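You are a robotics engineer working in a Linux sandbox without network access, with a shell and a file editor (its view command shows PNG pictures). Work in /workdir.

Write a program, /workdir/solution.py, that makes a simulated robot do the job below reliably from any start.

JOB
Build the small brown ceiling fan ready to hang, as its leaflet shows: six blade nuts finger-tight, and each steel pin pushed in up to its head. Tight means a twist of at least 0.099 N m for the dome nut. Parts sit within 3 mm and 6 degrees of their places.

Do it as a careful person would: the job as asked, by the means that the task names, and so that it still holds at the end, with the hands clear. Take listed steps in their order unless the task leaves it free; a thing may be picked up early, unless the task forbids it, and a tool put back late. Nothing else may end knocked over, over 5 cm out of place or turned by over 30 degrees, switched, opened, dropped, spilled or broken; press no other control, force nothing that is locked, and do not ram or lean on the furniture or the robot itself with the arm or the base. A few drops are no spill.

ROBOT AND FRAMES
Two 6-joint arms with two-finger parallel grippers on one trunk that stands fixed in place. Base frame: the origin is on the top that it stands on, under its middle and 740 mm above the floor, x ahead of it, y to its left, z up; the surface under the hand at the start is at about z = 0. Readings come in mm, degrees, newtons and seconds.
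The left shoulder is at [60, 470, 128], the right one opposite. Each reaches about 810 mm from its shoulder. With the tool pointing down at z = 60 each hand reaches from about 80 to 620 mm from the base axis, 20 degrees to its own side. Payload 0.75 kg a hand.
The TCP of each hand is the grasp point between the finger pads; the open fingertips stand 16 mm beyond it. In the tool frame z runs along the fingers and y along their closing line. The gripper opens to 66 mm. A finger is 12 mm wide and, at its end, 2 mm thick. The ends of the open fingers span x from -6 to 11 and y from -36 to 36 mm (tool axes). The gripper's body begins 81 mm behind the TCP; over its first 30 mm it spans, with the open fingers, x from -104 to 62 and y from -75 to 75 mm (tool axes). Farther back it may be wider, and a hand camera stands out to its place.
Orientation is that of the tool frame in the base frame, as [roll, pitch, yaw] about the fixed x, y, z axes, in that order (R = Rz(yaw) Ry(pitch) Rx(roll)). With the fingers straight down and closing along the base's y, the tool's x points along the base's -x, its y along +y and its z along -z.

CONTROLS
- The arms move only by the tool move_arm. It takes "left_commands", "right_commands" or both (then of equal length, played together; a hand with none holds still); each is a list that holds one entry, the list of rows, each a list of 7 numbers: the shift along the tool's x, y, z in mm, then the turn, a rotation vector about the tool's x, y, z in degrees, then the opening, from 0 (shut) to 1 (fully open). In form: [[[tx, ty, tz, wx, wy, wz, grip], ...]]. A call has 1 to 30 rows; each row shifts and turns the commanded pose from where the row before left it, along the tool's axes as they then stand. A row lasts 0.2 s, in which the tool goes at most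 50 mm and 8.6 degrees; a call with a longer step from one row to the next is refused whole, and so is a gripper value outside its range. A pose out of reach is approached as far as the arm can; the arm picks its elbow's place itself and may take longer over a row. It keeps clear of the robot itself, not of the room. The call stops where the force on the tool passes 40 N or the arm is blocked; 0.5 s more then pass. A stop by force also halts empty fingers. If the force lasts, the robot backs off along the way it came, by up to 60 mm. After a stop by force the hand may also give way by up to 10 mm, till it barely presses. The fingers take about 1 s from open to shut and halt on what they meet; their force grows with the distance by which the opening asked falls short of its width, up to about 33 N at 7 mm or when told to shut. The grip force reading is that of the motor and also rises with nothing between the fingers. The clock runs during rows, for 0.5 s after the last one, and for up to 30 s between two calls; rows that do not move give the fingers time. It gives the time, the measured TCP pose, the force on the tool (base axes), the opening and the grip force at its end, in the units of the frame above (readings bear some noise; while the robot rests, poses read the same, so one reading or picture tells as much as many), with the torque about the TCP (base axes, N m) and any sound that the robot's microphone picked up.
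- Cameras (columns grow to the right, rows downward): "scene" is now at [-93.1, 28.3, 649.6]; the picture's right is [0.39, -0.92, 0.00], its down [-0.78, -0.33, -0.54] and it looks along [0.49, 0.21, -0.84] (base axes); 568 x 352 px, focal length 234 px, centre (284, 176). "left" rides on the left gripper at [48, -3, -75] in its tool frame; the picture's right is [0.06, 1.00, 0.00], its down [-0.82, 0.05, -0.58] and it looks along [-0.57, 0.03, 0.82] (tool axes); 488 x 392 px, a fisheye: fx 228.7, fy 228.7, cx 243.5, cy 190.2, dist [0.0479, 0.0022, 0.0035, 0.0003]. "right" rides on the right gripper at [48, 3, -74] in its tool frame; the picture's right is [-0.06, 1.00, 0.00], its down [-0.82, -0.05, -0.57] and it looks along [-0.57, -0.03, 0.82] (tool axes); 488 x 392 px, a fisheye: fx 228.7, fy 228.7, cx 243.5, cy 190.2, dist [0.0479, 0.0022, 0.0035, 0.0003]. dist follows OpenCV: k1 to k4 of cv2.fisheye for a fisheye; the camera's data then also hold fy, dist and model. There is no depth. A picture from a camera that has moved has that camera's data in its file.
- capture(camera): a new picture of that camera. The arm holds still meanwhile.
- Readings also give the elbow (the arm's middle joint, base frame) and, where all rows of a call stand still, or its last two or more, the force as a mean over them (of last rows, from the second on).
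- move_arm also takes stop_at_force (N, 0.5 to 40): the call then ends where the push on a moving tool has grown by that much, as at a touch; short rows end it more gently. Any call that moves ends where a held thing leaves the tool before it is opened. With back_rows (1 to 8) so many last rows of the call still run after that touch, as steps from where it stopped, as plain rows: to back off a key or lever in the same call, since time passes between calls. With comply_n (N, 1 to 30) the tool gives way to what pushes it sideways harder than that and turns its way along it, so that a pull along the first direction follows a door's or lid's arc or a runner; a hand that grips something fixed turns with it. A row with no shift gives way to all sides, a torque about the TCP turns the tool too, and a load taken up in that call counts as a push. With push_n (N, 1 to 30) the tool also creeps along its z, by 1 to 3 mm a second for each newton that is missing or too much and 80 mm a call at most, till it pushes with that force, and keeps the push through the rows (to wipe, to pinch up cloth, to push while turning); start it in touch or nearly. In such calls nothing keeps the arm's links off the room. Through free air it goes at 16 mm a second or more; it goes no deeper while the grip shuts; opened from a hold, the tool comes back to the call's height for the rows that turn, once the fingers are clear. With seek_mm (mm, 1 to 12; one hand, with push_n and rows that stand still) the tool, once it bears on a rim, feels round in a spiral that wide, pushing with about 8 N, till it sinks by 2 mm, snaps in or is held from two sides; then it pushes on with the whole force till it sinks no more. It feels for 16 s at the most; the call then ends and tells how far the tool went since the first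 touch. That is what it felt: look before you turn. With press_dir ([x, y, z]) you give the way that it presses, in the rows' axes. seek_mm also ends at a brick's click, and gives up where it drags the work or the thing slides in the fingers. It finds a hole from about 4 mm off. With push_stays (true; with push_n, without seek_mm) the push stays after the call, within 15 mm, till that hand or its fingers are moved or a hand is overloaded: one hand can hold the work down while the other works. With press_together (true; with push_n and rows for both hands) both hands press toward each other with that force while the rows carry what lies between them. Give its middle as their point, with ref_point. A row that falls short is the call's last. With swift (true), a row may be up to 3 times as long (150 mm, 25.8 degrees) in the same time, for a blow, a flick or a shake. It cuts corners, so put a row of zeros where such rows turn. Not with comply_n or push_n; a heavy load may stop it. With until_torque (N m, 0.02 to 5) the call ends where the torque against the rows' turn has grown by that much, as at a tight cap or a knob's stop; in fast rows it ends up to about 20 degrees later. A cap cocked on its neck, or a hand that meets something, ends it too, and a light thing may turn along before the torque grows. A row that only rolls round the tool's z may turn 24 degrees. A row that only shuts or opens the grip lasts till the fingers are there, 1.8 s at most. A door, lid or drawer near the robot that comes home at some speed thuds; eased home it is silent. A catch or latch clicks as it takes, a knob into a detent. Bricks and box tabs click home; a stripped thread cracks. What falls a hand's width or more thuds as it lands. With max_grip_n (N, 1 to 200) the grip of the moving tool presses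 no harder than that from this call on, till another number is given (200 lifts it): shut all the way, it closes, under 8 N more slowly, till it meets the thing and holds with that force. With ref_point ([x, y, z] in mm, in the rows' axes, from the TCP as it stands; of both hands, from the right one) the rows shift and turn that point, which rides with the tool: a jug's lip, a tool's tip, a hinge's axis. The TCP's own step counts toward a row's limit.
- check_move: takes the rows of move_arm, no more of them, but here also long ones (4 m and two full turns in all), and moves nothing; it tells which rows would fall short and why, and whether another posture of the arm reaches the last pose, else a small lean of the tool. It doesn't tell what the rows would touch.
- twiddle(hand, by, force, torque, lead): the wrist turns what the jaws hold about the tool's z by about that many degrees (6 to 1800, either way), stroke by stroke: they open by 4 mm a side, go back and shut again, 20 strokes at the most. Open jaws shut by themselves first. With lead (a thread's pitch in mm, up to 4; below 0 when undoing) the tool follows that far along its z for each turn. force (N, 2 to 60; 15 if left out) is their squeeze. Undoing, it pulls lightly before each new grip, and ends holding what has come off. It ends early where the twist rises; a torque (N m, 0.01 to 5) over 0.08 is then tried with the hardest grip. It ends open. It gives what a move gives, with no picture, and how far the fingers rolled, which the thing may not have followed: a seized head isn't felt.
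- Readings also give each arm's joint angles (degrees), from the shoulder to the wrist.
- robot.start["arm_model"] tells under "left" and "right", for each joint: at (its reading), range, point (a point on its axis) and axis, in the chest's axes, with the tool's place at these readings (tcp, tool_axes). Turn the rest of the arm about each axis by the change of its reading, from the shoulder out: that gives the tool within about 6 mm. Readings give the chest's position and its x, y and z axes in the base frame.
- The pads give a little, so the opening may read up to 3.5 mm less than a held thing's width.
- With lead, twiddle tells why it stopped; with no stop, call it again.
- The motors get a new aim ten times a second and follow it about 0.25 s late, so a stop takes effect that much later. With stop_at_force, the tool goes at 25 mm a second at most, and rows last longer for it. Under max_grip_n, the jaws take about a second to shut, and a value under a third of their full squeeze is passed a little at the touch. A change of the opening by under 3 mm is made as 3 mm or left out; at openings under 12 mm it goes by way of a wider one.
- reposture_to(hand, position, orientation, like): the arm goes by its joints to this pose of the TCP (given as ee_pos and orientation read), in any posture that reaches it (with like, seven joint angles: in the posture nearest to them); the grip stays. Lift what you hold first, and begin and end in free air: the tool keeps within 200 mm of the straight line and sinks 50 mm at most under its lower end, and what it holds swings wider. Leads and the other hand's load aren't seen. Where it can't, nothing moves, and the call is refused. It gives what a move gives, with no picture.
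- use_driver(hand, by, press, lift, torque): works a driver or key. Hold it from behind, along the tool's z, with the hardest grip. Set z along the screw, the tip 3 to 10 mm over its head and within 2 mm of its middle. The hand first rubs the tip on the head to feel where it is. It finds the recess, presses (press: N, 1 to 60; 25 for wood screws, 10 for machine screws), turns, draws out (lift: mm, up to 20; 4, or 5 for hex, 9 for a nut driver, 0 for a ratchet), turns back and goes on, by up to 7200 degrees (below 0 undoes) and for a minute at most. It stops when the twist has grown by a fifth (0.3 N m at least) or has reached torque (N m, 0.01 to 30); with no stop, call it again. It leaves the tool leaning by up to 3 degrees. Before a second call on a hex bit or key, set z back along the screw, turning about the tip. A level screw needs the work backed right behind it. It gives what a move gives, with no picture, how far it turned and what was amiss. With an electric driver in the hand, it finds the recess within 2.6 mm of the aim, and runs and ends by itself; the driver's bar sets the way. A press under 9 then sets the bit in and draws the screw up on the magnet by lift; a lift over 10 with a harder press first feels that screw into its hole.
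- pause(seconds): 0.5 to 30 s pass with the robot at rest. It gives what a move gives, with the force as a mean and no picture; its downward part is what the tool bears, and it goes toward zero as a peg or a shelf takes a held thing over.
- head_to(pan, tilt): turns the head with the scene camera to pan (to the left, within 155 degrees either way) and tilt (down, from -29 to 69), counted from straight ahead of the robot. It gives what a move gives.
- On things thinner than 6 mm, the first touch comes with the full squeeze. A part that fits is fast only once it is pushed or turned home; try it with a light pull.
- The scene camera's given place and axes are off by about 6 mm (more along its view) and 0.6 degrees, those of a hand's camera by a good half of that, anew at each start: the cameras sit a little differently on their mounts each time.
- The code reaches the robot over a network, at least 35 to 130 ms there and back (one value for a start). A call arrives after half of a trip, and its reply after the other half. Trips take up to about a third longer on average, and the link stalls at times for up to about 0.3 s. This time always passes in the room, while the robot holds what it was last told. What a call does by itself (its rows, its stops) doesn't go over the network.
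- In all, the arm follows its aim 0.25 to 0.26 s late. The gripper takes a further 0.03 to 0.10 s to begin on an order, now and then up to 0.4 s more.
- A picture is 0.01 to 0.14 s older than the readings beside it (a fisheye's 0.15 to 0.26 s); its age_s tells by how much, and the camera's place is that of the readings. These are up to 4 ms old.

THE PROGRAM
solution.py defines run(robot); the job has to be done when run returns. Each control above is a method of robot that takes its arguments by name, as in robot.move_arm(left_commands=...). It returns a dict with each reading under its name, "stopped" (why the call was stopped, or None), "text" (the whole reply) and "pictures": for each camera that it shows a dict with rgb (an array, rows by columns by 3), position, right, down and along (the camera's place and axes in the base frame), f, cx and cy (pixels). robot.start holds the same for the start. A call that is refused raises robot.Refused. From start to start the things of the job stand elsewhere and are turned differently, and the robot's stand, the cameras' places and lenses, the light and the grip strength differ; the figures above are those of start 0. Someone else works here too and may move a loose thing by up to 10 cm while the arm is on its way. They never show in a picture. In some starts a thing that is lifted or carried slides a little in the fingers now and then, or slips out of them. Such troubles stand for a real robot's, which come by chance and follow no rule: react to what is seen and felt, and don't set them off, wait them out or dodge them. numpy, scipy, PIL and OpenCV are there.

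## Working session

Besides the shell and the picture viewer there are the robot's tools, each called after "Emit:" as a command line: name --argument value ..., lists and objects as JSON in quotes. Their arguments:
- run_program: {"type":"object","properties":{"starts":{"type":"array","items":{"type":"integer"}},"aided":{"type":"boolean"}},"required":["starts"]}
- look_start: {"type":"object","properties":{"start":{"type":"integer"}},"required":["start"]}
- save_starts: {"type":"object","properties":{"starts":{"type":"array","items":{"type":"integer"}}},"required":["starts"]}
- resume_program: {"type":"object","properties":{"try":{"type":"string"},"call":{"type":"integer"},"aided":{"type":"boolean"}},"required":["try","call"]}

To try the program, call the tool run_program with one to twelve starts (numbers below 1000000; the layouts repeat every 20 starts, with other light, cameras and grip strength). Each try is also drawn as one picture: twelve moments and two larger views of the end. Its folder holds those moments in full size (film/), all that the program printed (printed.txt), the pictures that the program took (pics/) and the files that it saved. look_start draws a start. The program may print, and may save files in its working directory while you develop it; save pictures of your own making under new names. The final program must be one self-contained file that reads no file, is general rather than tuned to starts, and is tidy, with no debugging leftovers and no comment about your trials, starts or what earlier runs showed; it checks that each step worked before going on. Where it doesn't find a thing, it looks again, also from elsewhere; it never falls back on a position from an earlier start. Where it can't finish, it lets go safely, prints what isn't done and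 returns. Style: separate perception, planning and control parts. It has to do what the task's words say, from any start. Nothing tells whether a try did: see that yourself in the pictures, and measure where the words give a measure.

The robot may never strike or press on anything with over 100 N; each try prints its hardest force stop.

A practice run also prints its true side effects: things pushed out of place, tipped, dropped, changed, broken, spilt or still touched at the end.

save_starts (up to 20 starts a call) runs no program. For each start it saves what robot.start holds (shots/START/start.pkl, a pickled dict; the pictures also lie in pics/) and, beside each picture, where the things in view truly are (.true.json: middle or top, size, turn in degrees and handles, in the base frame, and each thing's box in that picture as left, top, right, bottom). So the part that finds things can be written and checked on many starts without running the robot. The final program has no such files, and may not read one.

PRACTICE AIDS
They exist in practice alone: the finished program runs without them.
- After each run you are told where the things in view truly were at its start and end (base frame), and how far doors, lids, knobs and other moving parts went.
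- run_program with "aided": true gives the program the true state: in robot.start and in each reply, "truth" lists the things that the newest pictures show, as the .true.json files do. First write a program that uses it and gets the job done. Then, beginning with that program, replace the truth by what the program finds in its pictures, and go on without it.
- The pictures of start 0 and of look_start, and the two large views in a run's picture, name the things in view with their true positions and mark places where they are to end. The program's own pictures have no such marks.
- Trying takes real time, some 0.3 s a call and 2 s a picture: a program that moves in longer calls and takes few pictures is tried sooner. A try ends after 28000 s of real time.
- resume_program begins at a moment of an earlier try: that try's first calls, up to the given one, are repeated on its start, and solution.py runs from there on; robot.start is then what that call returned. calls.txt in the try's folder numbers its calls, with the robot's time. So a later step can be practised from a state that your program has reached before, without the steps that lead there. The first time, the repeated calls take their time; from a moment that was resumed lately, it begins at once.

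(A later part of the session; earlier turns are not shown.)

```bash
cd /workdir && cat src/a_geometry.py src/b_parts.py
```

```text
import itertools

import cv2
import numpy as np
from scipy.spatial import ConvexHull
from scipy.spatial.distance import cdist
from scipy.spatial.transform import Rotation

# ======================================================================================
# Geometry: poses are 4 x 4 matrices, lengths are in mm and angles in degrees
# ======================================================================================

EX, EY, EZ = np.eye(3)


def unit(v):
    v = np.asarray(v, float)
    return v / np.maximum(np.linalg.norm(v, axis=-1, keepdims=True), 1e-12)


def rot(vector):
    return Rotation.from_rotvec(np.array(vector, float), degrees=True).as_matrix()


def rotvec(R):
    return Rotation.from_matrix(R).as_rotvec(degrees=True)


def pose(p=(0, 0, 0), R=None):
    T = np.eye(4)
    T[:3, 3] = p
    if R is not None:
        T[:3, :3] = R
    return T


def shift(x=0.0, y=0.0, z=0.0):
    return pose((x, y, z))


def turn(x=0.0, y=0.0, z=0.0):
    return pose(R=rot((x, y, z)))


def inv(T):
    return pose(-T[:3, :3].T @ T[:3, 3], T[:3, :3].T)


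def apply(T, points):
    return np.asarray(points, float) @ T[:3, :3].T + T[:3, 3]


def moved(T, vector):
    """T shifted along the outer frame's axes."""
    return pose(vector) @ T


def nudged(T, step):
    """T shifted and turned along its own axes by a six-vector."""
    return T @ pose(step[:3], rot(step[3:]))


def difference(A, B):
    """The six-vector that nudges A to B."""
    D = inv(A) @ B
    return np.r_[D[:3, 3], rotvec(D[:3, :3])]


def distance(A, B):
    return float(np.linalg.norm(A[:3, 3] - B[:3, 3]))


def angle_between(a, b):
    return float(np.degrees(np.arccos(np.clip(unit(a) @ unit(b), -1, 1))))


def heading(v):
    return float(np.degrees(np.arctan2(v[1], v[0])))


def wrap(angle, period=360.0):
    return (angle + period / 2) % period - period / 2


def swing(a, b):
    """The smallest rotation that takes direction a to direction b."""
    return rot(unit(np.cross(a, b)) * angle_between(a, b))


def blend(A, B, s):
    R = A[:3, :3] @ rot(s * rotvec(A[:3, :3].T @ B[:3, :3]))
    return pose((1 - s) * A[:3, 3] + s * B[:3, 3], R)


def carried(T):
    """The matrix that rewrites a six-vector from the axes of T into the outer ones."""
    R = T[:3, :3]
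    return np.block([[R, np.radians(np.cross(T[:3, 3], R.T).T)], [0 * R, R]])


def spread(sigmas, frame=None, thing=None):
    """Covariance of the pose of a thing that may shift and turn along the axes of a frame."""
    A = np.eye(6) if frame is None else carried(inv(thing) @ frame)
    return A @ np.diag(np.square(sigmas)) @ A.T


def tilt_of(T):
    return angle_between(T[:3, 2], EZ)


def ramp(x, low, high):
    return np.clip((x - low) / (high - low), 0, 1)


def pointing(yaw=0.0, lean=0.0):
    """Tool attitude: fingers down, then leaning forward along the heading yaw."""
    return rot(yaw * EZ) @ rot(-lean * EY) @ np.diag([-1.0, 1.0, -1.0])


class Mesh:
    """A shape as triangles (to hide things) and edges (to be sought in pictures).

    An edge is a row of: two ends, the normals of its two faces, its kind and its paint.
    """

    SMOOTH, CREASE, MARK = 0, 1, 2

    def __init__(self, triangles=None, edges=None):
        self.triangles = np.zeros((0, 3, 3)) if triangles is None else triangles
        self.edges = np.zeros((0, 14)) if edges is None else edges

    def __add__(self, other):
        return Mesh(np.vstack([self.triangles, other.triangles]), np.vstack([self.edges, other.edges]))

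    def at(self, T):
        e = self.edges
        R = T[:3, :3]
        edges = np.c_[apply(T, e[:, :3]), apply(T, e[:, 3:6]), e[:, 6:9] @ R.T, e[:, 9:12] @ R.T, e[:, 12:]]
        return Mesh(apply(T, self.triangles), edges)

    def plain(self):
        """The same shape, only hiding things."""
        return Mesh(self.triangles)

    def keep(self, test):
        """The same shape with only those edges whose middles pass the test."""
        return Mesh(self.triangles, self.edges[test((self.edges[:, :3] + self.edges[:, 3:6]) / 2)])

    @staticmethod
    def solid(points, faces, paint):
        triangles = points[faces]
        normals = unit(np.cross(triangles[:, 1] - triangles[:, 0], triangles[:, 2] - triangles[:, 0]))
        sides = {}
        for k, face in enumerate(faces):
            for i in range(3):
                sides.setdefault(tuple(sorted((face[i], face[i - 1]))), []).append(k)
        index = np.array([[*ends, *pair] for ends, pair in sides.items() if len(pair) == 2])
        a, b, m, n = points[index[:, 0]], points[index[:, 1]], normals[index[:, 2]], normals[index[:, 3]]
        bend = (m * n).sum(1)
        edges = np.c_[a, b, m, n, bend < 0.8, np.full(len(a), paint)]
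        return Mesh(triangles, edges[(bend < 0.9999) & (np.linalg.norm(a - b, axis=1) > 0.05)])


def lathe(profile, paint, sides=32):
    """A turned shape; its (radius, height) profile runs outward, up and inward again."""
    r, z = np.array(profile, float).T
    a = np.arange(sides) * 2 * np.pi / sides
    r = np.maximum(r, 0.01)[:, None] * (1 + (np.pi / sides) ** 2 / 3 * (sides > 8))
    points = np.stack([r * np.cos(a), r * np.sin(a), z[:, None] + 0 * a], -1).reshape(-1, 3)
    faces = []
    for i in range(len(z) - 1):
        upper = 0 if i == len(z) - 2 and tuple(profile[0]) == tuple(profile[-1]) else i + 1
        for j in range(sides):
            k = (j + 1) % sides
            faces += [(i * sides + j, i * sides + k, upper * sides + k),
                      (i * sides + j, upper * sides + k, upper * sides + j)]
    return Mesh.solid(points, np.array(faces), paint)


def hull(points, paint):
    points = np.array(points, float)
    found = ConvexHull(points)
    faces = found.simplices.copy()
    t = points[faces]
    inward = (np.cross(t[:, 1] - t[:, 0], t[:, 2] - t[:, 0]) * found.equations[:, :3]).sum(1) < 0
    faces[inward] = faces[inward, ::-1]
    return Mesh.solid(points, faces, paint)


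def box(xs, ys, zs, paint):
    return hull([(x, y, z) for x in xs for y in ys for z in zs], paint)


def mark(points, normals, paint):
    """The border of a hole or a stripe on a surface; it runs anticlockwise round its paint."""
    a = np.array(points, float)
    n = np.broadcast_to(np.array(normals, float), a.shape)
    b = np.roll(a, -1, 0)
    return Mesh(edges=np.c_[a, b, n, unit(np.cross(b - a, n)), np.tile([Mesh.MARK, paint], (len(a), 1))])


def hole(radius, paint, barrel=None):
    """A round hole facing +z: in a plane, or across a barrel of that radius whose axis is y."""
    a = np.arange(20) * np.pi / 10
    x, y = radius * np.cos(a), radius * np.sin(a)
    if barrel is None:
        return mark(np.c_[x, y, 0 * a], EZ, paint)
    z = np.sqrt(barrel ** 2 - x ** 2)
    return mark(np.c_[x, y, z], np.c_[x, 0 * a, z] / barrel, paint)


def thinned(points, spacing):
    """One of the points from each cell of a grid."""
    return points[np.unique(np.round(points / spacing), axis=0, return_index=True)[1]]


class Lump:
    """A convex body: the planes of its faces, and points strewn over them."""

    def __init__(self, points, spacing=7.0):
        found = ConvexHull(points)
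        bounds = np.vstack([np.c_[np.eye(3), -points.max(0)], np.c_[-np.eye(3), points.min(0)]])
        self.planes = np.unique(np.vstack([found.equations, bounds]).round(4), axis=0)
        self.corners = points[found.vertices]
        self.middle = (points.min(0) + points.max(0)) / 2
        self.radius = np.linalg.norm(points - self.middle, axis=1).max()
        strewn = []
        for corners in points[found.simplices]:
            n = int(np.linalg.norm(corners - np.roll(corners, 1, 0), axis=1).max() / spacing * 1.5) + 1
            i, j = np.triu_indices(n + 1)
            strewn.append(np.c_[i, j - i, n - j] @ corners / n)
        self.skin = np.vstack([self.corners, thinned(np.vstack(strewn), spacing)])


# ======================================================================================
# The parts of the kit and the shape of the hand
# ======================================================================================

BROWN, STEEL, BRASS, BLACK, CREAM, SHADE = range(6)

DECK, STUD_TOP, STUD_RADIUS, STUD_SIDE = 72.0, 88.5, 68.48, 22.25
COLLAR, SPINDLE_TOP = 110.0, 138.0
PLATE, ROD_LENGTH, PIN_LENGTH = 6.4, 190.0, 38.0
ROD_HOLES, SHACKLE_HOLES = (15.0, 177.0), (15.0, 50.0)
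FINGERTIP, FULL_OPENING = 16.0, 66.0


def drum(*levels, sides=16):
    """Corners of a convex turned lump, from (radius, height) pairs."""
    a = np.arange(sides) * 2 * np.pi / sides
    return np.vstack([np.c_[r * np.cos(a), r * np.sin(a), z + 0 * a] for r, z in levels])


def brick(xs, ys, zs):
    return np.array([(x, y, z) for x in xs for y in ys for z in zs], float)


def mirrored(points):
    return np.array([(x, side * y, z) for x, y, z in points for side in (-1, 1)], float)


def cross_hole(height, barrel, radius=3.2):
    return sum((hole(radius, SHADE, barrel).at(shift(z=height) @ turn(x=a)) for a in (90, -90)), Mesh())


class Kind:
    """A kind of part: its looks, the convex lumps that it fills and its symmetry about z."""

    def __init__(self, name, paint, mesh, lumps, core, period=0):
        self.name, self.paint, self.mesh, self.period = name, paint, mesh, period
        self.lumps = [Lump(points) for points in lumps]
        self.core = np.array(core, float)
        self.skin = np.vstack([lump.skin for lump in self.lumps])
        self.middle = (self.skin.min(0) + self.skin.max(0)) / 2
        self.radius = np.linalg.norm(self.skin - self.middle, axis=1).max()


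def stud_pairs():
    """Seats of the blades in the motor's frame."""
    return [turn(z=a) @ shift(STUD_RADIUS, 0, DECK) for a in (180, 300, 60)]


def make_motor():
    mesh = lathe([(0, 30), (66, 30), (70, 58), (88, 64), (88, DECK), (50, DECK), (50, 86), (30, 95), (12, 98),
                  (12, COLLAR), (0, COLLAR)], BROWN, 48).keep(lambda p: p[:, 2] > 62)
    mesh += lathe([(0, COLLAR), (7.5, COLLAR), (7.5, SPINDLE_TOP - 1.7), (5.8, SPINDLE_TOP), (0, SPINDLE_TOP)],
                  STEEL, 24) + cross_hole(COLLAR + ROD_HOLES[0], 7.5)
    lumps = [drum((76, 0), (76, 62), sides=24), drum((88.5, 60), (88.5, DECK), sides=32),
             drum((50, DECK), (50, 86), (30, 95), (12, 98)), drum((12, 98), (12, COLLAR)),
             drum((7.5, COLLAR), (7.5, SPINDLE_TOP))]
    height = STUD_TOP - DECK
    stud = lathe([(0, 0), (3.75, 0), (3.75, height - 1), (2.75, height), (0, height)], STEEL, 12)
    for seat in stud_pairs():
        for y in (-STUD_SIDE, STUD_SIDE):
            mesh += stud.at(seat @ shift(y=y))
            lumps.append(apply(seat @ shift(y=y), drum((3.75, 0), (3.75, height), sides=8)))
    return Kind("motor", BROWN, mesh, lumps, drum((80, DECK), (55, 74), (25, 90), sides=9), 120)


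def make_blade():
    plate = brick((-11.8, 14), (-33, 33), (0, PLATE))
    neck = mirrored([(12, 10.5, 0), (12, 10.5, 5), (25.5, 10.5, 16.5), (59, 10.5, 16.5), (104, 10.5, 6.6),
                     (104, 10.5, 0)])
    rim = [(60, 30), (70, 36), (209, 40), (225, 34), (232, 12)]
    vane = mirrored([(x, y, z) for x, y in rim for z in (0, 1)] + [(62, 10, 5.5), (228, 10, 5.5)])
    mesh = hull(plate, BROWN) + hull(neck, BROWN) + hull(vane, BROWN)
    for side in (-1, 1):
        mesh += hole(4.1, SHADE).at(shift(0, side * STUD_SIDE, PLATE))
        mesh += mark([(x, 6 * side + y, 5.5) for x, y in ((125, -1.35), (212, -1.35), (212, 1.35), (125, 1.35))],
                     EZ, BRASS)
    core = mirrored([(0, 12, 4), (0, 29, 4), (25, 4, 9), (45, 4, 9)] + [(x, 26, 2) for x in range(75, 226, 30)])
    return Kind("blade", BROWN, mesh, [plate, neck, vane], core, 360)


def make_nut():
    dome = [(6.0, 8.7), (5.5, 11.5), (3.2, 14.1), (0, 15)]
    mesh = lathe([(0, 0), (7.5, 0), (7.5, 8.7), (0, 8.7)], BRASS, 6) + lathe([(0, 8.7)] + dome, BRASS, 16)
    return Kind("nut", BRASS, mesh, [drum((7.5, 0), (7.5, 8.7), (3.5, 15), sides=8)],
                drum((3, 5), (2, 10), sides=3), 60)


def make_rod():
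    mesh = lathe([(0, 0), (14, 0), (14, 36), (10, 36), (10, ROD_LENGTH - 1.5), (8.5, ROD_LENGTH), (0, ROD_LENGTH)],
                 BROWN) + cross_hole(ROD_HOLES[0], 14) + cross_hole(ROD_HOLES[1], 10)
    return Kind("rod", BROWN, mesh, [drum((14, 0), (14, 36)), drum((10, 36), (10, ROD_LENGTH))],
                [(0, 0, z) for z in range(10, 190, 17)], 180)


def make_pin():
    """The pin's origin is under its head, and z runs to its point."""
    mesh = lathe([(0, -9.5), (6.25, -9.5), (6.25, 0), (3, 0), (3, 34.7), (0.8, PIN_LENGTH), (0, PIN_LENGTH)],
                 STEEL, 16)
    lumps = [drum((6.25, -9.5), (6.25, 0), sides=8), drum((3, 0), (3, PIN_LENGTH), sides=6)]
    return Kind("pin", STEEL, mesh, lumps, [(0, 0, z) for z in (-7, -5, -3, 5, 13, 21, 29)])


def make_bell():
    mesh = lathe([(42, 0), (45, 0), (33, 43), (17, 52), (17, 66), (11, 66), (11, 49), (31, 41), (42, 0)], BROWN)
    return Kind("bell canopy", BROWN, mesh, [drum((45, 0), (33, 43), (17, 52)), drum((17, 52), (17, 66))],
                drum((36, 14), (29, 40), (15, 58), sides=6))


def make_ring():
    mesh = lathe([(11, 0), (18, 0), (18, 12), (11, 12), (11, 0)], CREAM)
    return Kind("trim ring", CREAM, mesh, [drum((18, 0), (18, 12))], drum((14.5, 10), sides=8))


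def make_cup():
    mesh = lathe([(11, 0), (17, 0), (17, 12), (44, 38.6), (44, 54), (41, 54), (41, 39), (14.6, 13.6), (11, 13.6),
                  (11, 0)], BROWN)
    return Kind("cup canopy", BROWN, mesh, [drum((17, 0), (17, 12)), drum((17, 12), (44, 38.6), (44, 54))],
                drum((38, 48), (24, 26), sides=8))


def make_shackle():
    mesh = lathe([(0, 0), (14, 0), (14, 29.5), (0, 29.5)], STEEL) + cross_hole(SHACKLE_HOLES[0], 14)
    for side in (-1, 1):
        mesh += box((-12, 12), (10.5 * side, 14 * side), (29, 61), STEEL)
        mesh += hull(mirrored([(side * x, 14, z) for x, z in ((0, 29), (14, 29), (14, 42), (0, 31))]), STEEL)
        for y in (-14, 10.5):
            mesh += hole(3.2, SHADE).at(shift(0, side * y, SHACKLE_HOLES[1]) @ turn(x=90 * side))
    lumps = [drum((14, 0), (14, 29)), brick((-14, 14), (-14, 14), (29, 42)), brick((-12, 12), (-14, 14), (42, 61))]
    return Kind("shackle", STEEL, mesh, lumps, drum((6, 10), (7, 28), (7, 44), sides=4), 180)


def make_reel():
    half = [(4.3, 9.5), (13, 9.5), (15, 8.2), (15, 6), (11, 2.2)]
    profile = [(r, -z) for r, z in half] + half[::-1] + [(4.3, -9.5)]
    return Kind("reel", BLACK, lathe(profile, BLACK, 24), [drum((15, -9.5), (15, 9.5))],
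                drum((8, -4), (8, 4), sides=4))


MOTOR, BLADE, NUT, ROD, PIN = make_motor(), make_blade(), make_nut(), make_rod(), make_pin()
BELL, RING, CUP, SHACKLE, REEL = make_bell(), make_ring(), make_cup(), make_shackle(), make_reel()

KIT = {BLADE: 3, ROD: 1, BELL: 1, CUP: 1, RING: 1, REEL: 1, SHACKLE: 1, PIN: 3, NUT: 6}

# The ways in which each part may rest: its pose over the table, the turn that repeats it, and its holder if any
RESTS = {kind: [(np.eye(4), kind.period, None)] for kind in (MOTOR, BLADE, BELL, CUP, RING, SHACKLE, NUT)}
RESTS[ROD] = [(shift(z=10), 180, Lump(brick((-23, 23), (-23, 23), (0, 10))))]
RESTS[PIN] = [(shift(z=14.3) @ turn(x=90), 360, Lump(brick((-22, 22), (-40, 11), (0, 8))))]
RESTS[REEL] = [(shift(z=23) @ turn(x=90), 180, Lump(brick((-19, 19), (-16, 16), (0, 13)))),
               (shift(z=9.5), 0, None)]

# A finger's sections along the tool's z: z, x from and to, y from and to (beyond half the opening)
FINGER = np.array([(16, -1, 9.8, 0, 2), (0, -6.6, 12.5, 1.4, 9), (-38, -20, 20, 5, 27), (-53, -26, 29, 6.5, 35),
                   (-62, -24, 26, 2, 40), (-79, -20, 20, 0, 42)], float)
FINGER_EDGES = np.array([(9.6, -0.15, 15.8), (-0.8, -0.15, 16), (-26, 6.7, -54.9), (18.3, 6.1, -38.2),
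                         (21, 28.9, -45.2)])
HAND_BODY = [brick((-18, 18), (-76, 76), (-103, -79)), brick((18, 62), (-23, 23), (-100, -78)),
             brick((-106, -18), (-23, 23), (-138, -98)), drum((38, -103), (38, -200), sides=10)]


def finger_corners(width, side):
    return np.array([(x, side * (y + width / 2), z) for z, x0, x1, y0, y1 in FINGER
                     for x, y in ((x0, y0), (x1, y0), (x1, y1), (x0, y1))]).reshape(-1, 4, 3)
```

```bash
cd /workdir && cat src/c_vision.py
```

```text
# ======================================================================================
# Perception: pictures, and the fitting of shapes to their edges
# ======================================================================================

def given_pose(picture):
    axes = np.array([picture["right"], picture["down"], picture["along"]], float).T
    return pose(picture["position"], Rotation.from_matrix(axes).as_matrix())


def blurred(image, sigma):
    return cv2.GaussianBlur(image, (0, 0), sigma)


def lookup(image, uv):
    """An image's values at places between its pixels; uv has the shape rows x columns x 2."""
    uv = uv.astype(np.float32)
    return cv2.remap(image, uv[..., 0], uv[..., 1], cv2.INTER_LINEAR, borderMode=cv2.BORDER_REPLICATE)


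class View:
    """A picture with its lens, the camera's pose T, and the mask of pixels that show the room."""

    def __init__(self, picture, T, tint=None):
        self.rgb, self.T = np.asarray(picture["rgb"]), T
        self.focal = np.array([picture["f"], picture.get("fy", picture["f"])])
        self.centre = np.array([picture["cx"], picture["cy"]])
        self.dist = picture.get("dist")
        self.size = np.array(self.rgb.shape[1::-1])
        self.free = np.zeros(self.rgb.shape[:2], np.uint8)
        self.free[3:-3, 3:-3] = 1
        if self.dist is not None:
            corners = cv2.connectedComponents((blurred(self.rgb.max(2), 2) < 12).astype(np.uint8))[1]
            rim = np.isin(corners, [k for k in corners[[0, 0, -1, -1], [0, -1, 0, -1]] if k])
            rows, columns = np.indices(rim.shape)
            rim &= np.hypot(columns - self.centre[0], rows - self.centre[1]) > 0.5 * self.size[0]
            self.free[cv2.dilate(rim.astype(np.uint8), np.ones((13, 13))) > 0] = 0
        self.tint, self.maps = tint, {}

    @property
    def eye(self):
        return self.T[:3, 3]

    def bend(self, angle):
        k, s = self.dist, angle * angle
        return 1 + s * (k[0] + s * (k[1] + s * (k[2] + s * k[3])))

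    def project(self, points):
        q = (points - self.eye) @ self.T[:3, :3]
        if self.dist is None:
            return self.centre + self.focal * q[..., :2] / np.maximum(q[..., 2:], 1e-3)
        r = np.maximum(np.hypot(q[..., :1], q[..., 1:2]), 1e-9)
        angle = np.arctan2(r, q[..., 2:])
        return self.centre + self.focal * q[..., :2] * angle * self.bend(np.minimum(angle, 1.5)) / r

    def rays(self, uv):
        q = (np.asarray(uv, float) - self.centre) / self.focal
        if self.dist is None:
            return unit(np.concatenate([q, 1 + 0 * q[..., :1]], -1)) @ self.T[:3, :3].T
        r = angle = np.linalg.norm(q, axis=-1, keepdims=True)
        for _ in range(8):
            angle = r / self.bend(angle)
        return np.concatenate([unit(q) * np.sin(angle), np.cos(angle)], -1) @ self.T[:3, :3].T

    def on_level(self, uv, z=0.0):
        d = self.rays(uv)
        return self.eye + d * (z - self.eye[2]) / np.minimum(d[..., 2:], -1e-3)

    def pixels(self, uv):
        """Flat indices of the nearest pixels; those outside go to the masked border."""
        u = np.clip(np.rint(uv), 0, self.size - 1).astype(np.int32)
        return u[..., 1] * self.size[0] + u[..., 0]

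    def shows(self, points):
        return self.free.ravel()[self.pixels(self.project(points))] > 0

    def mask_fingers(self, tool, width):
        s = np.linspace(0, 1, 5)[:, None, None, None]
        for side in (-1, 1):
            corners = apply(tool, finger_corners(width, side))
            for a, b in zip(corners, corners[1:]):
                rings = np.stack([a, b])
                uv = self.project(rings + s * (np.roll(rings, 1, 1) - rings)).reshape(-1, 2)
                outline = cv2.convexHull(np.rint(np.clip(uv, -2000, 2000)).astype(np.int32))
                cv2.fillConvexPoly(self.free, outline, 0)
                cv2.polylines(self.free, [outline], True, 0, 5)

    def cached(self, key, make):
        if key not in self.maps:
            self.maps[key] = make()
        return self.maps[key]

    @property
    def smooth(self):
        return self.cached("smooth", lambda: blurred(self.rgb.astype(np.float32), 0.6))

    @property
    def colour(self):
        """Redness, yellowness and brightness, as logarithms."""
        def make():
            r, g, b = np.moveaxis(np.log(blurred(self.rgb.astype(np.float32), 0.8) + 4), 2, 0)
            return np.dstack([r - g, g - b, g])
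        return self.cached("colour", make)

    def table_colour(self):
        """The median colour of the table top in front of the robot."""
        grid = brick(np.arange(130, 530, 8), np.arange(-500, 500, 8), [0])
        seen = self.colour.reshape(-1, 3)[self.pixels(self.project(grid[self.shows(grid)]))]
        if self.tint is not None:
            seen = seen[np.abs(seen[:, :2] - self.tint[:2]).max(1) < 0.05]
        return np.median(seen, axis=0) if len(seen) > 40 else self.tint

    def paint(self, paint):
        """For each pixel, from 0 to 1, how much it looks like that paint."""
        def make():
            table = self.cached("table", self.table_colour)
            tint = table if self.tint is None else self.tint
            red, yellow, light = np.moveaxis(self.colour - np.float32([*tint[:2], table[2]]), 2, 0)
            grey = ramp(-red - yellow, 0.08, 0.22)
            return {BROWN: lambda: ramp(red - 0.2 * yellow, 0.04, 0.12) * ramp(yellow, 0.4, 0.28),
                    BRASS: lambda: ramp(yellow - 0.5 * np.maximum(red, 0), 0.15, 0.35),
                    STEEL: lambda: grey * ramp(light, -1.1, -0.7),
                    BLACK: lambda: ramp(-red - yellow, 0.02, 0.15) * ramp(light, -0.35, -0.7),
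                    CREAM: lambda: ramp(light, 0.15, 0.4) * ramp(red, -0.02, -0.08),
                    SHADE: lambda: ramp(light, -0.5, -1.3)}[paint]().astype(np.float32)
        return self.cached(("paint", paint), make)

    def edge_maps(self, reach):
        """Strength of the edges within reach of each pixel, for eight directions of their normals."""
        def thin():
            image = self.colour * np.float32([3, 1.5, 1])
            gx, gy = (cv2.Sobel(image, cv2.CV_32F, *order, scale=0.125) for order in ((1, 0), (0, 1)))
            xx, xy, yy = (gx * gx).sum(2), (gx * gy).sum(2), (gy * gy).sum(2)
            slopes = [np.sqrt(np.abs(xx * c * c + 2 * xy * c * s + yy * s * s))
                      for c, s in drum((1, 0), sides=16)[:8, :2].astype(np.float32)]
            excess = [np.maximum(slopes[k] - 1.3 * slopes[k - 4] - 0.008, 0) for k in range(8)]
            return [e / (e + 0.04) for e in excess]

        def make():
            kernel = cv2.getStructuringElement(cv2.MORPH_ELLIPSE, (2 * reach - 1,) * 2)
            wide = [cv2.dilate(e, kernel) for e in self.cached("thin", thin)]
            return np.stack([((e - 0.6 * cv2.blur(e, (10 * reach + 5,) * 2)) * self.free).ravel() for e in wide])
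        return self.cached(("edges", reach), make)

    def forget(self):
        self.maps.clear()


def hidden(eye, points, triangles):
    """Which of the points lie behind one of the triangles."""
    t, d = (triangles - eye).astype(np.float32), (points - eye).astype(np.float32)
    if not len(t) or not len(d):
        return np.zeros(len(d), bool)
    axis = unit(unit(d).mean(0))
    cone = np.arccos(np.clip(unit(d) @ axis, -1, 1).min())
    centres, sizes = t.mean(1), np.linalg.norm(t - t.mean(1, keepdims=True), axis=2).max(1)
    ranges = np.linalg.norm(centres, axis=1)
    off = np.arccos(np.clip(centres @ axis / ranges, -1, 1)) - np.arcsin(np.minimum(sizes / ranges, 1))
    normals = np.cross(t[:, 1] - t[:, 0], t[:, 2] - t[:, 0])
    depths = (normals * t[:, 0]).sum(1)
    keep = (depths < 0) & ((off < cone) | (sizes > ranges))
    t, behind = t[keep], d @ normals[keep].T < depths[keep]
    for i in range(3):
        behind &= d @ np.cross(t[:, i - 1], t[:, i]).T <= 0
    return behind.any(1)


class Outline:
    """Points along those edges of a mesh that a view shows, with outward normals in the picture."""

    def __init__(self, view, mesh, T, blockers, most=400):
        self.view = view
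        eye = apply(inv(T), view.eye)
        e = mesh.edges
        sight = unit(eye - (e[:, :3] + e[:, 3:6]) / 2)
        f1, f2 = (e[:, 6:9] * sight).sum(1), (e[:, 9:12] * sight).sum(1)
        marks = e[:, 12] == Mesh.MARK
        rims = ((f1 > 0) != (f2 > 0)) & ~marks
        keep = np.where(marks, f1 > 0.25, rims | (e[:, 12] == Mesh.CREASE) & (f1 > 0))
        e, sight, marks, rims = e[keep], sight[keep], marks[keep], rims[keep]
        a, b = apply(T, e[:, :3]), apply(T, e[:, 3:6])
        ends = np.r_[0, np.cumsum(np.minimum(np.linalg.norm(view.project(a) - view.project(b), axis=1), 600))]
        self.spacing = max(2.0, ends[-1] / most / 2)
        s = np.arange(self.spacing / 2, ends[-1], self.spacing)
        i = np.searchsorted(ends, s) - 1
        points = a[i] + ((s - ends[i]) / (ends[i + 1] - ends[i]))[:, None] * (b[i] - a[i])
        inside = view.shows(points)
        i, points = i[inside], points[inside]
        R = T[:3, :3]
        lift = np.where(marks[:, None], e[:, 6:9], unit(e[:, 6:9] + e[:, 9:12]))
        lifted = points + (0.25 * lift + 0.4 * sight)[i] @ R.T
        seen = ~hidden(view.eye, lifted, np.vstack([apply(T, mesh.triangles), blockers]))
        i, points = i[seen], points[seen]
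        uv = view.project(points)
        along = unit(view.project(points + 0.05 * unit(b - a)[i]) - uv)
        outward = view.project(points + 0.05 * np.where(marks[:, None], e[:, 9:12], lift)[i] @ R.T) - uv
        normals = along[:, ::-1] * (-1, 1)
        self.normals = normals * np.where((normals * outward).sum(1) < 0, -1, 1)[:, None]
        self.local, self.paints = apply(inv(T), points), e[i, 13].astype(int)
        self.rims, self.borders = rims[i], (rims | marks)[i]

    def __len__(self):
        return len(self.local)

    def slopes(self, T):
        """The points' pixels, and how these move as the pose is nudged."""
        uv = self.view.project(apply(T, self.local))
        moves = [self.view.project(apply(nudged(T, step), self.local)) - uv for step in 0.01 * np.eye(6)]
        return uv, np.stack(moves, -1) / 0.01

    def contrast(self, uv, gap):
        """How much more of its paint lies inside than outside each border point."""
        result = np.zeros(uv.shape[:-1], np.float32)
        for paint in np.unique(self.paints[self.borders]):
            k = self.borders & (self.paints == paint)
            image, step = self.view.paint(paint).ravel(), gap * self.normals[k]
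            result[..., k] = (image[self.view.pixels(uv[..., k, :] - step)]
                              - image[self.view.pixels(uv[..., k, :] + step)])
        return result

    def crossings(self, uv, reach):
        """Offsets along the normals at which the picture has edges, and the strengths of these."""
        s = np.arange(-reach - 1, reach + 1.01, 0.5)
        line = uv[:, None] + s[:, None] * self.normals[:, None]
        along = self.normals[:, None, ::-1] * (-1, 1)
        profile = sum(lookup(self.view.smooth, line + k * along) for k in (-1, 0, 1)) / 3
        slope = np.linalg.norm(profile[:, 2:] - profile[:, :-2], axis=2)
        left, mid, right = slope[:, :-2], slope[:, 1:-1], slope[:, 2:]
        offsets = s[2:-2] + 0.25 * np.clip((left - right) / np.minimum(left - 2 * mid + right, -1e-6), -1, 1)
        relative = np.maximum(mid - 1.5, 0) / (profile[:, 2:-2].mean(2) + 25)
        strengths = ((mid > left) & (mid >= right)) * relative ** 2 / (relative ** 2 + 0.07 ** 2)
        gain = self.contrast(np.moveaxis(line[:, 2:-2], 1, 0), 2.0).T
        return offsets, strengths * np.where(self.borders[:, None], 0.75 + 0.35 * gain, 0.6)


class Fit:
    """A fitted pose with its covariance, and how well the pictures bear it out."""

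    def __init__(self, T, C, information=None, support=0.0, count=0, score=0.0, contrast=0.0):
        self.T, self.C, self.information = T, C, information
        self.support, self.count, self.score, self.contrast = support, count, score, contrast


def outlines(views, mesh, T, blockers, most=400):
    found = [Outline(view, mesh, T, blockers, most) for view in views]
    return [o for o in found if len(o) >= 6]


def search(mesh, T, C, views, blockers, keep):
    """The best few poses on a grid over all that the covariance C allows, with the grid's step in pixels."""
    found = outlines(views, mesh, T, blockers, 160)
    if not found:
        return [], 0
    slopes = [o.slopes(T) for o in found]
    values, vectors = np.linalg.eigh(C)
    root = vectors * np.sqrt(np.maximum(values, 0))
    across = np.vstack([np.einsum("ni,nij->nj", o.normals, J) for o, (_, J) in zip(found, slopes)]) @ root
    powers, axes = np.linalg.eigh(2 * across.T @ across / len(across))
    pixels = np.sqrt(np.maximum(powers, 1e-9))
    if pixels.max() < 1.2:
        return [(0.0, T)], 1
    for reach in (1, 2, 3, 4, 6, 8, 12):
        counts = np.rint(2.4 * pixels / (reach + 1.2) - 0.2)
        if np.prod(2 * counts + 1) * len(across) < 2.5e6:
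            break
    ranges = [np.arange(-n, n + 1) * (reach + 1.2) / p for n, p in zip(counts, pixels)]
    grid = np.stack(np.meshgrid(*ranges), -1).reshape(-1, 6)
    grid = grid[(grid ** 2).sum(1) < 8]
    steps = grid @ (root @ axes).T
    scores = -0.01 * (grid ** 2).sum(1)
    for o, (uv, J) in zip(found, slopes):
        places = np.float32(uv) + (np.float32(steps) @ np.float32(J.reshape(-1, 6).T)).reshape(len(steps), -1, 2)
        bins = np.rint(np.arctan2(o.normals[:, 1], o.normals[:, 0]) * 8 / np.pi).astype(int) % 8
        edges = o.view.edge_maps(reach)[bins, o.view.pixels(places)]
        scores += (edges + 0.4 * o.contrast(places, reach + 1.5)).sum(1) / len(across)
    best = []
    while len(best) < keep and scores.max() > (0.7 * best[0][0] if best else -9):
        k = scores.argmax()
        best.append((scores[k], nudged(T, steps[k])))
        scores[np.linalg.norm((grid - grid[k]) * pixels, axis=1) < 1.9 * (reach + 1.2)] = -9
    return best, reach


def refine(mesh, T, guess, C, views, blockers, widths):
    """Draw the pose T to the nearest edges, within ever fewer pixels. The last unknown is the edges' swell."""
    prior = np.diag(np.full(7, 1 / 0.25 ** 2))
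    prior[:6, :6] = np.linalg.inv(C + 1e-6 * np.eye(6))
    for width in widths:
        found = outlines(views, mesh, T, blockers)
        if not found:
            return Fit(guess, C)
        rows, offsets, strengths, contrasts = [], [], [], []
        for o in found:
            uv, J = o.slopes(T)
            rows.append(np.c_[np.einsum("ni,nij->nj", o.normals, J), o.borders])
            crossing, strength = o.crossings(uv, np.ceil(2.5 * width))
            offsets.append(crossing), strengths.append(strength), contrasts.append(o.contrast(uv, 2.0)[o.rims])
        A, offsets, strengths = np.vstack(rows), np.vstack(offsets), np.vstack(strengths)
        trust = min(1.0, 150 / len(A)) / 0.5 ** 2
        away, step = np.r_[difference(guess, T), 0], np.zeros(7)
        for sigma in width * np.array([1, 1, 0.85, 0.7, 0.7, 0.7]):
            weights = strengths * np.exp(-0.5 * ((offsets - (A @ step)[:, None]) / sigma) ** 2)
            total = weights.sum(1)
            aims = (weights * offsets).sum(1) / (total + 1e-9)
            w = trust * total / (total + 0.25) / max(1.0, sigma)
            H = A.T @ (w[:, None] * A)
            step = np.linalg.solve(H + prior, A.T @ (w * aims) - prior @ away)
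        T = nudged(T, step[:6])
    near = (strengths * np.exp(-0.5 * ((offsets - (A @ step)[:, None]) / 0.8) ** 2)).max(1)
    borders = A[:, 6] > 0
    support = float(np.minimum(near[borders] / 0.5, 1).mean()) if borders.any() else 0.0
    contrasts = np.concatenate(contrasts)
    contrast = float(contrasts.mean()) if len(contrasts) else 0.0
    surprise = (away + step) @ prior @ (away + step)
    information = H[:6, :6] - np.outer(H[:6, 6], H[:6, 6]) / (H[6, 6] + prior[6, 6])
    return Fit(T, np.linalg.inv(information + prior[:6, :6]), information, support, len(A),
               near.mean() + 0.2 * contrast - 0.003 * surprise, contrast)


def fit(mesh, guesses, views, blockers=None, keep=2):
    """The pose of a mesh that best suits the views, near one of the guesses: pairs of pose and covariance."""
    blockers = np.zeros((0, 3, 3)) if blockers is None else blockers
    starts = []
    for guess, C in guesses:
        best, reach = search(mesh, guess, C, views, blockers, keep)
        starts += [(score, T, guess, C, reach) for score, T in best]
    results = [Fit(*guesses[0])]
    for _, T, guess, C, reach in sorted(starts, key=lambda s: -s[0])[:keep + (len(guesses) > 1)]:
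        widths = [reach + 1.0] * (1 + (reach > 2)) + [2.0] * (reach > 1) + [1.3, 0.9]
        results.append(refine(mesh, T, guess, C, views, blockers, widths))
    return max(results, key=lambda r: r.score if r.count else -9.0)
```

```bash
cd /workdir && cat src/d_chain.py src/e_scene.py
```

```text
# ======================================================================================
# Kinematics of an arm, and its calibration against things that its camera sees
# ======================================================================================

MOUNT_ERROR = (3.0, 3.0, 6.0, 0.4, 0.4, 0.4)


def hinge(axis, angle):
    c, s = np.cos(np.radians(angle)), np.sin(np.radians(angle))
    i, j = (axis + 1) % 3, (axis + 2) % 3
    T = np.eye(4)
    T[i, i], T[i, j], T[j, i], T[j, j] = c, -s, s, c
    return T


def read_pose(reply, side):
    return pose(reply[side + "_ee_pos"],
                Rotation.from_euler("xyz", reply[side + "_orientation"], degrees=True).as_matrix())


class Chain:
    """Six joints with a spherical wrist. At zero angles the arm stands upright."""

    AXES = (2, 1, 1, 2, 1, 2)

    def __init__(self, start, side):
        model = start["arm_model"][side]
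        self.used = [i for i, (low, high) in enumerate(model["range"]) if high > low]
        at, points, axes, ranges = (np.array(model[key], float)[self.used] for key in ("at", "point", "axis", "range"))
        self.shoulder = points[1] + np.array([0, 0, start["chest position"][2]])
        self.signs, self.links = np.ones(6), []
        joints = [points[1], points[1], points[2], points[2], points[4], points[4]]
        T = np.eye(4)
        for i, axis in enumerate(self.AXES):
            self.links.append(pose(apply(inv(T), joints[i])))
            self.signs[i] = np.sign(T[:3, axis] @ axes[i])
            T = T @ self.links[i] @ hinge(axis, self.signs[i] * at[i])
        self.hand = inv(T) @ pose(model["tcp"], np.array(model["tool_axes"], float).T)
        self.hand = pose(self.hand[2, 3] * EZ, rot(heading(self.hand[:3, 0]) * EZ))
        self.upper, self.fore = self.links[2][[0, 2], 3], self.links[4][2, 3]
        self.links[0], self.links[4] = pose(self.shoulder), shift(z=self.fore)
        self.links[2] = shift(self.upper[0], 0, self.upper[1])
        self.limits = np.sort(ranges * self.signs[:, None], axis=1)

    def angles(self, readings):
        return np.array(readings, float)[self.used] * self.signs

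    def readings(self, q):
        result = np.zeros(7)
        result[self.used] = q * self.signs
        return result.tolist()

    def frames(self, q):
        result, T = [], np.eye(4)
        for link, axis, angle in zip(self.links, self.AXES, q):
            T = T @ link @ hinge(axis, angle)
            result.append(T)
        return result + [T @ self.hand]

    def tool(self, q):
        return self.frames(q)[-1]

    def solve(self, T, near=None):
        """Joint angles for a tool pose, elbow up; with the wrist bent forward, or else nearest to near."""
        flange = T @ inv(self.hand)
        d = flange[:3, 3] - self.shoulder
        out, length, upper = np.hypot(d[0], d[1]), np.linalg.norm(d), np.linalg.norm(self.upper)
        cosine = (upper ** 2 + length ** 2 - self.fore ** 2) / (2 * upper * length)
        if abs(cosine) > 1:
            return None
        slope = np.arctan2(out, d[2]) - np.arccos(cosine)
        fore = np.degrees(np.arctan2(out - upper * np.sin(slope), d[2] - upper * np.cos(slope))) % 360
        lift = np.degrees(slope - np.arctan2(*self.upper))
        M = (hinge(2, heading(d)) @ hinge(1, fore))[:3, :3].T @ flange[:3, :3]
        roll, bend = heading(M[:, 2]), np.degrees(np.arccos(np.clip(M[2, 2], -1, 1)))
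        twist = heading((hinge(2, roll) @ hinge(1, bend))[:3, :3].T @ M[:, 0])
        q = np.array([heading(d), lift, fore - lift, roll, bend, twist])
        if near is None:
            return q
        options = [near + wrap(o - near) for o in (q, q + (0, 0, 0, 180, -2 * bend, 180))]
        return min(options, key=lambda o: np.abs(o - near).sum())

    def loads(self, q):
        """Rough torques of the arm's own weight on its joints, in N m."""
        F = self.frames(q)
        masses = [((F[1][:3, 3] + F[2][:3, 3]) / 2, 1.2, 2), ((F[2][:3, 3] + F[4][:3, 3]) / 2, 1.4, 3),
                  (apply(F[6], (-5, 0, -120)), 0.9, 6)]
        torques = np.zeros(6)
        for point, mass, joints in masses:
            for j in range(1, joints):
                lever, axis = point - F[j][:3, 3], F[j][:3, self.AXES[j]]
                torques[j] += 0.00981 * mass * (lever[0] * axis[1] - lever[1] * axis[0])
        return torques


def fit_fingers(pictures, mount, tint):
    """The tool's pose in the axes of its camera, from the fingers' edges in pictures at full opening."""
    rows = []
    for side in (-1, 1):
        p = (FINGER_EDGES + (0, FULL_OPENING / 2, 0)) * (1, side, 1)
        for a, b, s, t, out in ((0, 1, 0.1, 0.9, (0, -side, 1)), (1, 2, 0.02, 0.85, (0, -side, 0)),
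                                (0, 4, 0.03, 0.6, (1, side, 1))):
            rows.append([*(p[a] + s * (p[b] - p[a])), *(p[a] + t * (p[b] - p[a])), *unit((1, 0, -1)), *unit(out),
                         Mesh.MARK, BLACK])
    views = [View(picture, np.eye(4), tint) for picture in pictures]
    for view in views:
        view.maps["table"] = tint
    guess = inv(mount)
    return fit(Mesh(edges=np.array(rows)), [(guess, spread(MOUNT_ERROR, np.eye(4), guess))], views, keep=4)


class Calibration:
    """Where a hand truly is for given joint readings.

    The unknowns are an offset and a give under load for each joint, the error of the camera's mount, and the
    place and heading of a landmark on the table that the camera has seen from several sides.
    """

    SIGMAS = np.r_[[1.5] * 6, 0.001, 0.3, 0.5, 0.5, 0.5, 0.001, MOUNT_ERROR, 15, 15, 10]

    def __init__(self, chain, mount):
        self.chain, self.given_mount = chain, mount
        self.x, self.C = np.zeros(len(self.SIGMAS)), np.diag(self.SIGMAS ** 2)
        self.anchor, self.fingers, self.sightings = np.eye(4), None, []

    def offsets(self, q, x=None, loads=None):
        x = self.x if x is None else x
        return x[:6] + x[6:12] * (self.chain.loads(q) if loads is None else loads)

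    def tool(self, q):
        return self.chain.tool(q + self.offsets(q))

    def solve(self, T, near=None):
        true = self.chain.solve(T, near)
        return None if true is None else true - self.offsets(true - self.offsets(true))

    def mount(self, x=None):
        return nudged(self.given_mount, (self.x if x is None else x)[12:18])

    def landmark(self, x=None):
        x = self.x if x is None else x
        return self.anchor @ shift(x[18], x[19]) @ hinge(2, x[20])

    def predicted(self, q, x, loads):
        """The landmark's pose in the camera's axes."""
        return inv(self.chain.tool(q + self.offsets(q, x, loads)) @ self.mount(x)) @ self.landmark(x)

    def doubt(self, q):
        """Covariance of the landmark's pose as the camera should see it."""
        loads = self.chain.loads(q)
        seen = self.predicted(q, self.x, loads)
        J = np.array([difference(seen, self.predicted(q, self.x + step, loads)) / 0.01
                      for step in 0.01 * np.eye(len(self.x))]).T
        return J @ self.C @ J.T + self.noise(seen)

    @staticmethod
    def noise(seen):
        return spread([0.3] * 3 + [0.1] * 3, np.eye(4), seen)

    @staticmethod
    def whitener(found, extra):
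        return np.linalg.cholesky(np.linalg.inv(np.linalg.inv(found.information + 1e-4 * np.eye(6)) + extra)).T

    def see_fingers(self, found):
        self.fingers = found.T, self.whitener(found, spread([0.4] * 3 + [0.3] * 3))

    def sighting(self, q, camera, found):
        seen = inv(camera) @ found.T
        return q, self.chain.loads(q), seen, self.whitener(found, self.noise(seen))

    def misfits(self, x):
        return [W @ difference(seen, self.predicted(q, x, loads)) for q, loads, seen, W in self.sightings]

    def update(self):
        def residuals(x):
            blocks = self.misfits(x)
            if self.fingers:
                blocks.append(self.fingers[1] @ difference(self.fingers[0], inv(self.mount(x))))
            return np.reshape(blocks, (-1, 6))

        for k in range(4):
            r = residuals(self.x)
            w = np.repeat(1 / (1 + (r ** 2).sum(1) / 15), 6) ** (k / 3)
            J = np.array([(residuals(self.x + step) - r).ravel() / 0.01 for step in 0.01 * np.eye(len(self.x))]).T
            self.C = np.linalg.inv(J.T @ (w[:, None] * J) + np.diag(self.SIGMAS ** -2))
            self.x = self.x - self.C @ (J.T @ (w * r.ravel()) + self.x / self.SIGMAS ** 2)


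# ======================================================================================
# Perception: finding the parts on the table
# ======================================================================================

TABLE_AREA = (90.0, 620.0, -420.0, 540.0)


class Thing:
    """A part and where it is. It is loose on the table until it is fitted to the fan."""

    def __init__(self, kind, T):
        self.kind, self.T, self.fitted = kind, T, False

    @property
    def middle(self):
        return apply(self.T, self.kind.middle)


def on_table(T, place, yaw, height=0.8, tilt=0.5):
    """A guess for a resting part, with the doubt about its place and its heading."""
    return T, spread([place, place, height, tilt, tilt, yaw], pose(T[:3, 3]), T)


def level(T):
    """The nearest pose that stands upright on the table."""
    return shift(T[0, 3], T[1, 3]) @ turn(z=heading(T[:3, 0]))


def blockers_of(things):
    return np.vstack([np.zeros((0, 3, 3))] + [apply(t.T, t.kind.mesh.triangles) for t in things])


def around(point, reach):
    return (max(point[0] - reach, TABLE_AREA[0]), min(point[0] + reach, TABLE_AREA[1]),
            max(point[1] - reach, TABLE_AREA[2]), min(point[1] + reach, TABLE_AREA[3]))


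class TableMap:
    """Several views laid flat on levels over the table, without the things that are known already."""

    def __init__(self, views, known, area, step, border):
        self.views, self.step, self.border = views, step, int(border / step) + 2
        self.xs, self.ys = (np.arange(low - self.border * step, high + self.border * step, step)
                            for low, high in (area[:2], area[2:]))
        self.layers, self.masks = {}, [view.free.copy() for view in views]
        for view, mask in zip(views, self.masks):
            for thing in known:
                for lump in thing.kind.lumps:
                    uv = view.project(apply(thing.T, lump.skin))
                    if np.ptp(uv, axis=0).max() < 600:
                        outline = cv2.convexHull(np.rint(np.clip(uv, -2000, 2000)).astype(np.int32))
                        cv2.fillConvexPoly(mask, outline, 0)
                        cv2.polylines(mask, [outline], True, 0, 3)

    def layer(self, paint, z):
        """How much each place on that level looks like the paint, and how well it is seen."""
        if (paint, z) not in self.layers:
            points = np.dstack(np.broadcast_arrays(self.xs[:, None], self.ys, z))
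            total = seen = 0
            for view, mask in zip(self.views, self.masks):
                k = view.pixels(view.project(points))
                weight = mask.ravel()[k] * 400.0 / np.linalg.norm(points - view.eye, axis=2)
                total, seen = total + weight * view.paint(paint).ravel()[k], seen + weight
            self.layers[paint, z] = np.float32([total, seen]) / np.float32(seen + 0.1)
        return self.layers[paint, z]

    def mean(self, paint, points):
        total, b = 0, self.border
        for x, y, z in points:
            i, j = round(x / self.step), round(y / self.step)
            layer = self.layer(paint, 2 * self.step * round(z / self.step / 2))
            total = total + layer[:, b + i:len(self.xs) - b + i, b + j:len(self.ys) - b + j]
        return total[0] / np.maximum(total[1], 0.6 * len(points))

    def peaks(self, kind, rest, period, count):
        """The poses at which a part's paint fills its inside and stops at its border."""
        skin = apply(rest, kind.skin)
        directions = drum((1, 0), sides=12)
        halo = skin[(skin @ directions.T).argmax(0)] + max(6.0, 2 * self.step) * directions
        halo[:, 2] = skin[:, 2].min()
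        oblong = np.ptp(skin[:, :2], axis=0).max() > 1.7 * np.ptp(skin[:, :2], axis=0).min()
        yaws = np.arange(0, period, 6 if kind.radius > 60 else 15) if oblong else [0]
        scores = np.array([self.mean(kind.paint, apply(turn(z=yaw) @ rest, kind.core))
                           - 0.6 * self.mean(kind.paint, apply(turn(z=yaw), halo)) for yaw in yaws])
        best = blurred(scores.max(0), 0.7)
        size = 2 * int(0.4 * np.ptp(skin[:, :2], axis=0).min() / self.step) + 3
        tops = np.argwhere((best >= cv2.dilate(best, np.ones((size, size)))) & (best > 0.1))
        tops = sorted(tops, key=lambda ij: -best[tuple(ij)])[:count]
        return [(best[i, j], shift(self.xs[i + self.border], self.ys[j + self.border])
                 @ turn(z=yaws[scores[:, i, j].argmax()]) @ rest, oblong) for i, j in tops]


def best_views(views, kind, T, blockers, count):
    """The views that show most of a part."""
    sizes = [len(o) * o.spacing for o in (Outline(view, kind.mesh, T, blockers, 80) for view in views)]
    return [views[k] for k in np.argsort(sizes)[::-1][:count] if sizes[k] > 12]


def turned(T, yaw, about=None):
    """T turned about an upright line through a point, or through its origin."""
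    about = T[:3, 3] if about is None else about
    return pose(about) @ turn(z=yaw) @ pose(-about) @ T


def headings(kind, T, period, oblong, place):
    """Guesses that cover the headings which a part found at about T may have."""
    if not period:
        return [on_table(T, place, 0.1)]
    yaws = np.arange(0, period, 180 if oblong else 15)
    return [on_table(turned(T, yaw, apply(T, kind.middle)), place, 6) for yaw in yaws]


def overlaps(kind, T, things):
    core = apply(T, kind.core)
    return any(((apply(inv(t.T), core) @ lump.planes[:, :3].T + lump.planes[:, 3]).max(1) < 1).mean() > 0.3
               for t in things for lump in t.kind.lumps)


def detect(kind, views, known, count, area=TABLE_AREA, rests=None):
    """Up to count parts of a kind that rest within an area; each comes with its fit and its holder."""
    step = 4.0 if kind.radius > 40 else 2.0
    table = TableMap(views, known, area, step, np.abs(kind.skin).max() + 25)
    blockers, found = blockers_of(known), []
    for rest, period, holder in rests or RESTS[kind]:
        for score, T, oblong in table.peaks(kind, rest, period, 2 * count + 2):
            chosen = best_views(views, kind, T, blockers, 3)
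            if chosen:
                result = fit(kind.mesh, headings(kind, T, period, oblong, step + 1.5), chosen, blockers)
                result.merit = result.support + 0.5 * result.contrast + 0.5 * score
                result.holder = holder and (holder, result.T @ inv(rest))
                found.append(result)
    taken, results = list(known), []
    for result in sorted(found, key=lambda r: -r.merit):
        if len(results) < count and result.merit > 0.9 and not overlaps(kind, result.T, taken):
            taken.append(Thing(kind, result.T))
            results.append(result)
    return results


def find_backdrop(view):
    """Lumps for the leaflet and the other pale boards that stand behind the parts, leaning back."""
    xs, lumps = np.arange(330, 900, 4), []
    for y in np.arange(TABLE_AREA[2], 440, 30):
        points = brick(xs, y + np.arange(0, 31, 10), [0]).reshape(len(xs), -1, 3)
        pale = lookup(np.maximum(view.paint(STEEL), view.paint(CREAM)), view.project(points))
        onward = cv2.blur(pale, (1, 25), anchor=(0, 0))
        hits = ((pale > 0.6) & (onward > 0.7)).any(1)
        if hits.any():
            x = xs[hits.argmax()] - 3
            lumps.append(Lump(np.array([(x + dx, y + dy, z) for dx, z in ((0, 0), (200, 0), (115, 310), (200, 310))
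                                        for dy in (0, 30)], float), 100))
    return lumps
```

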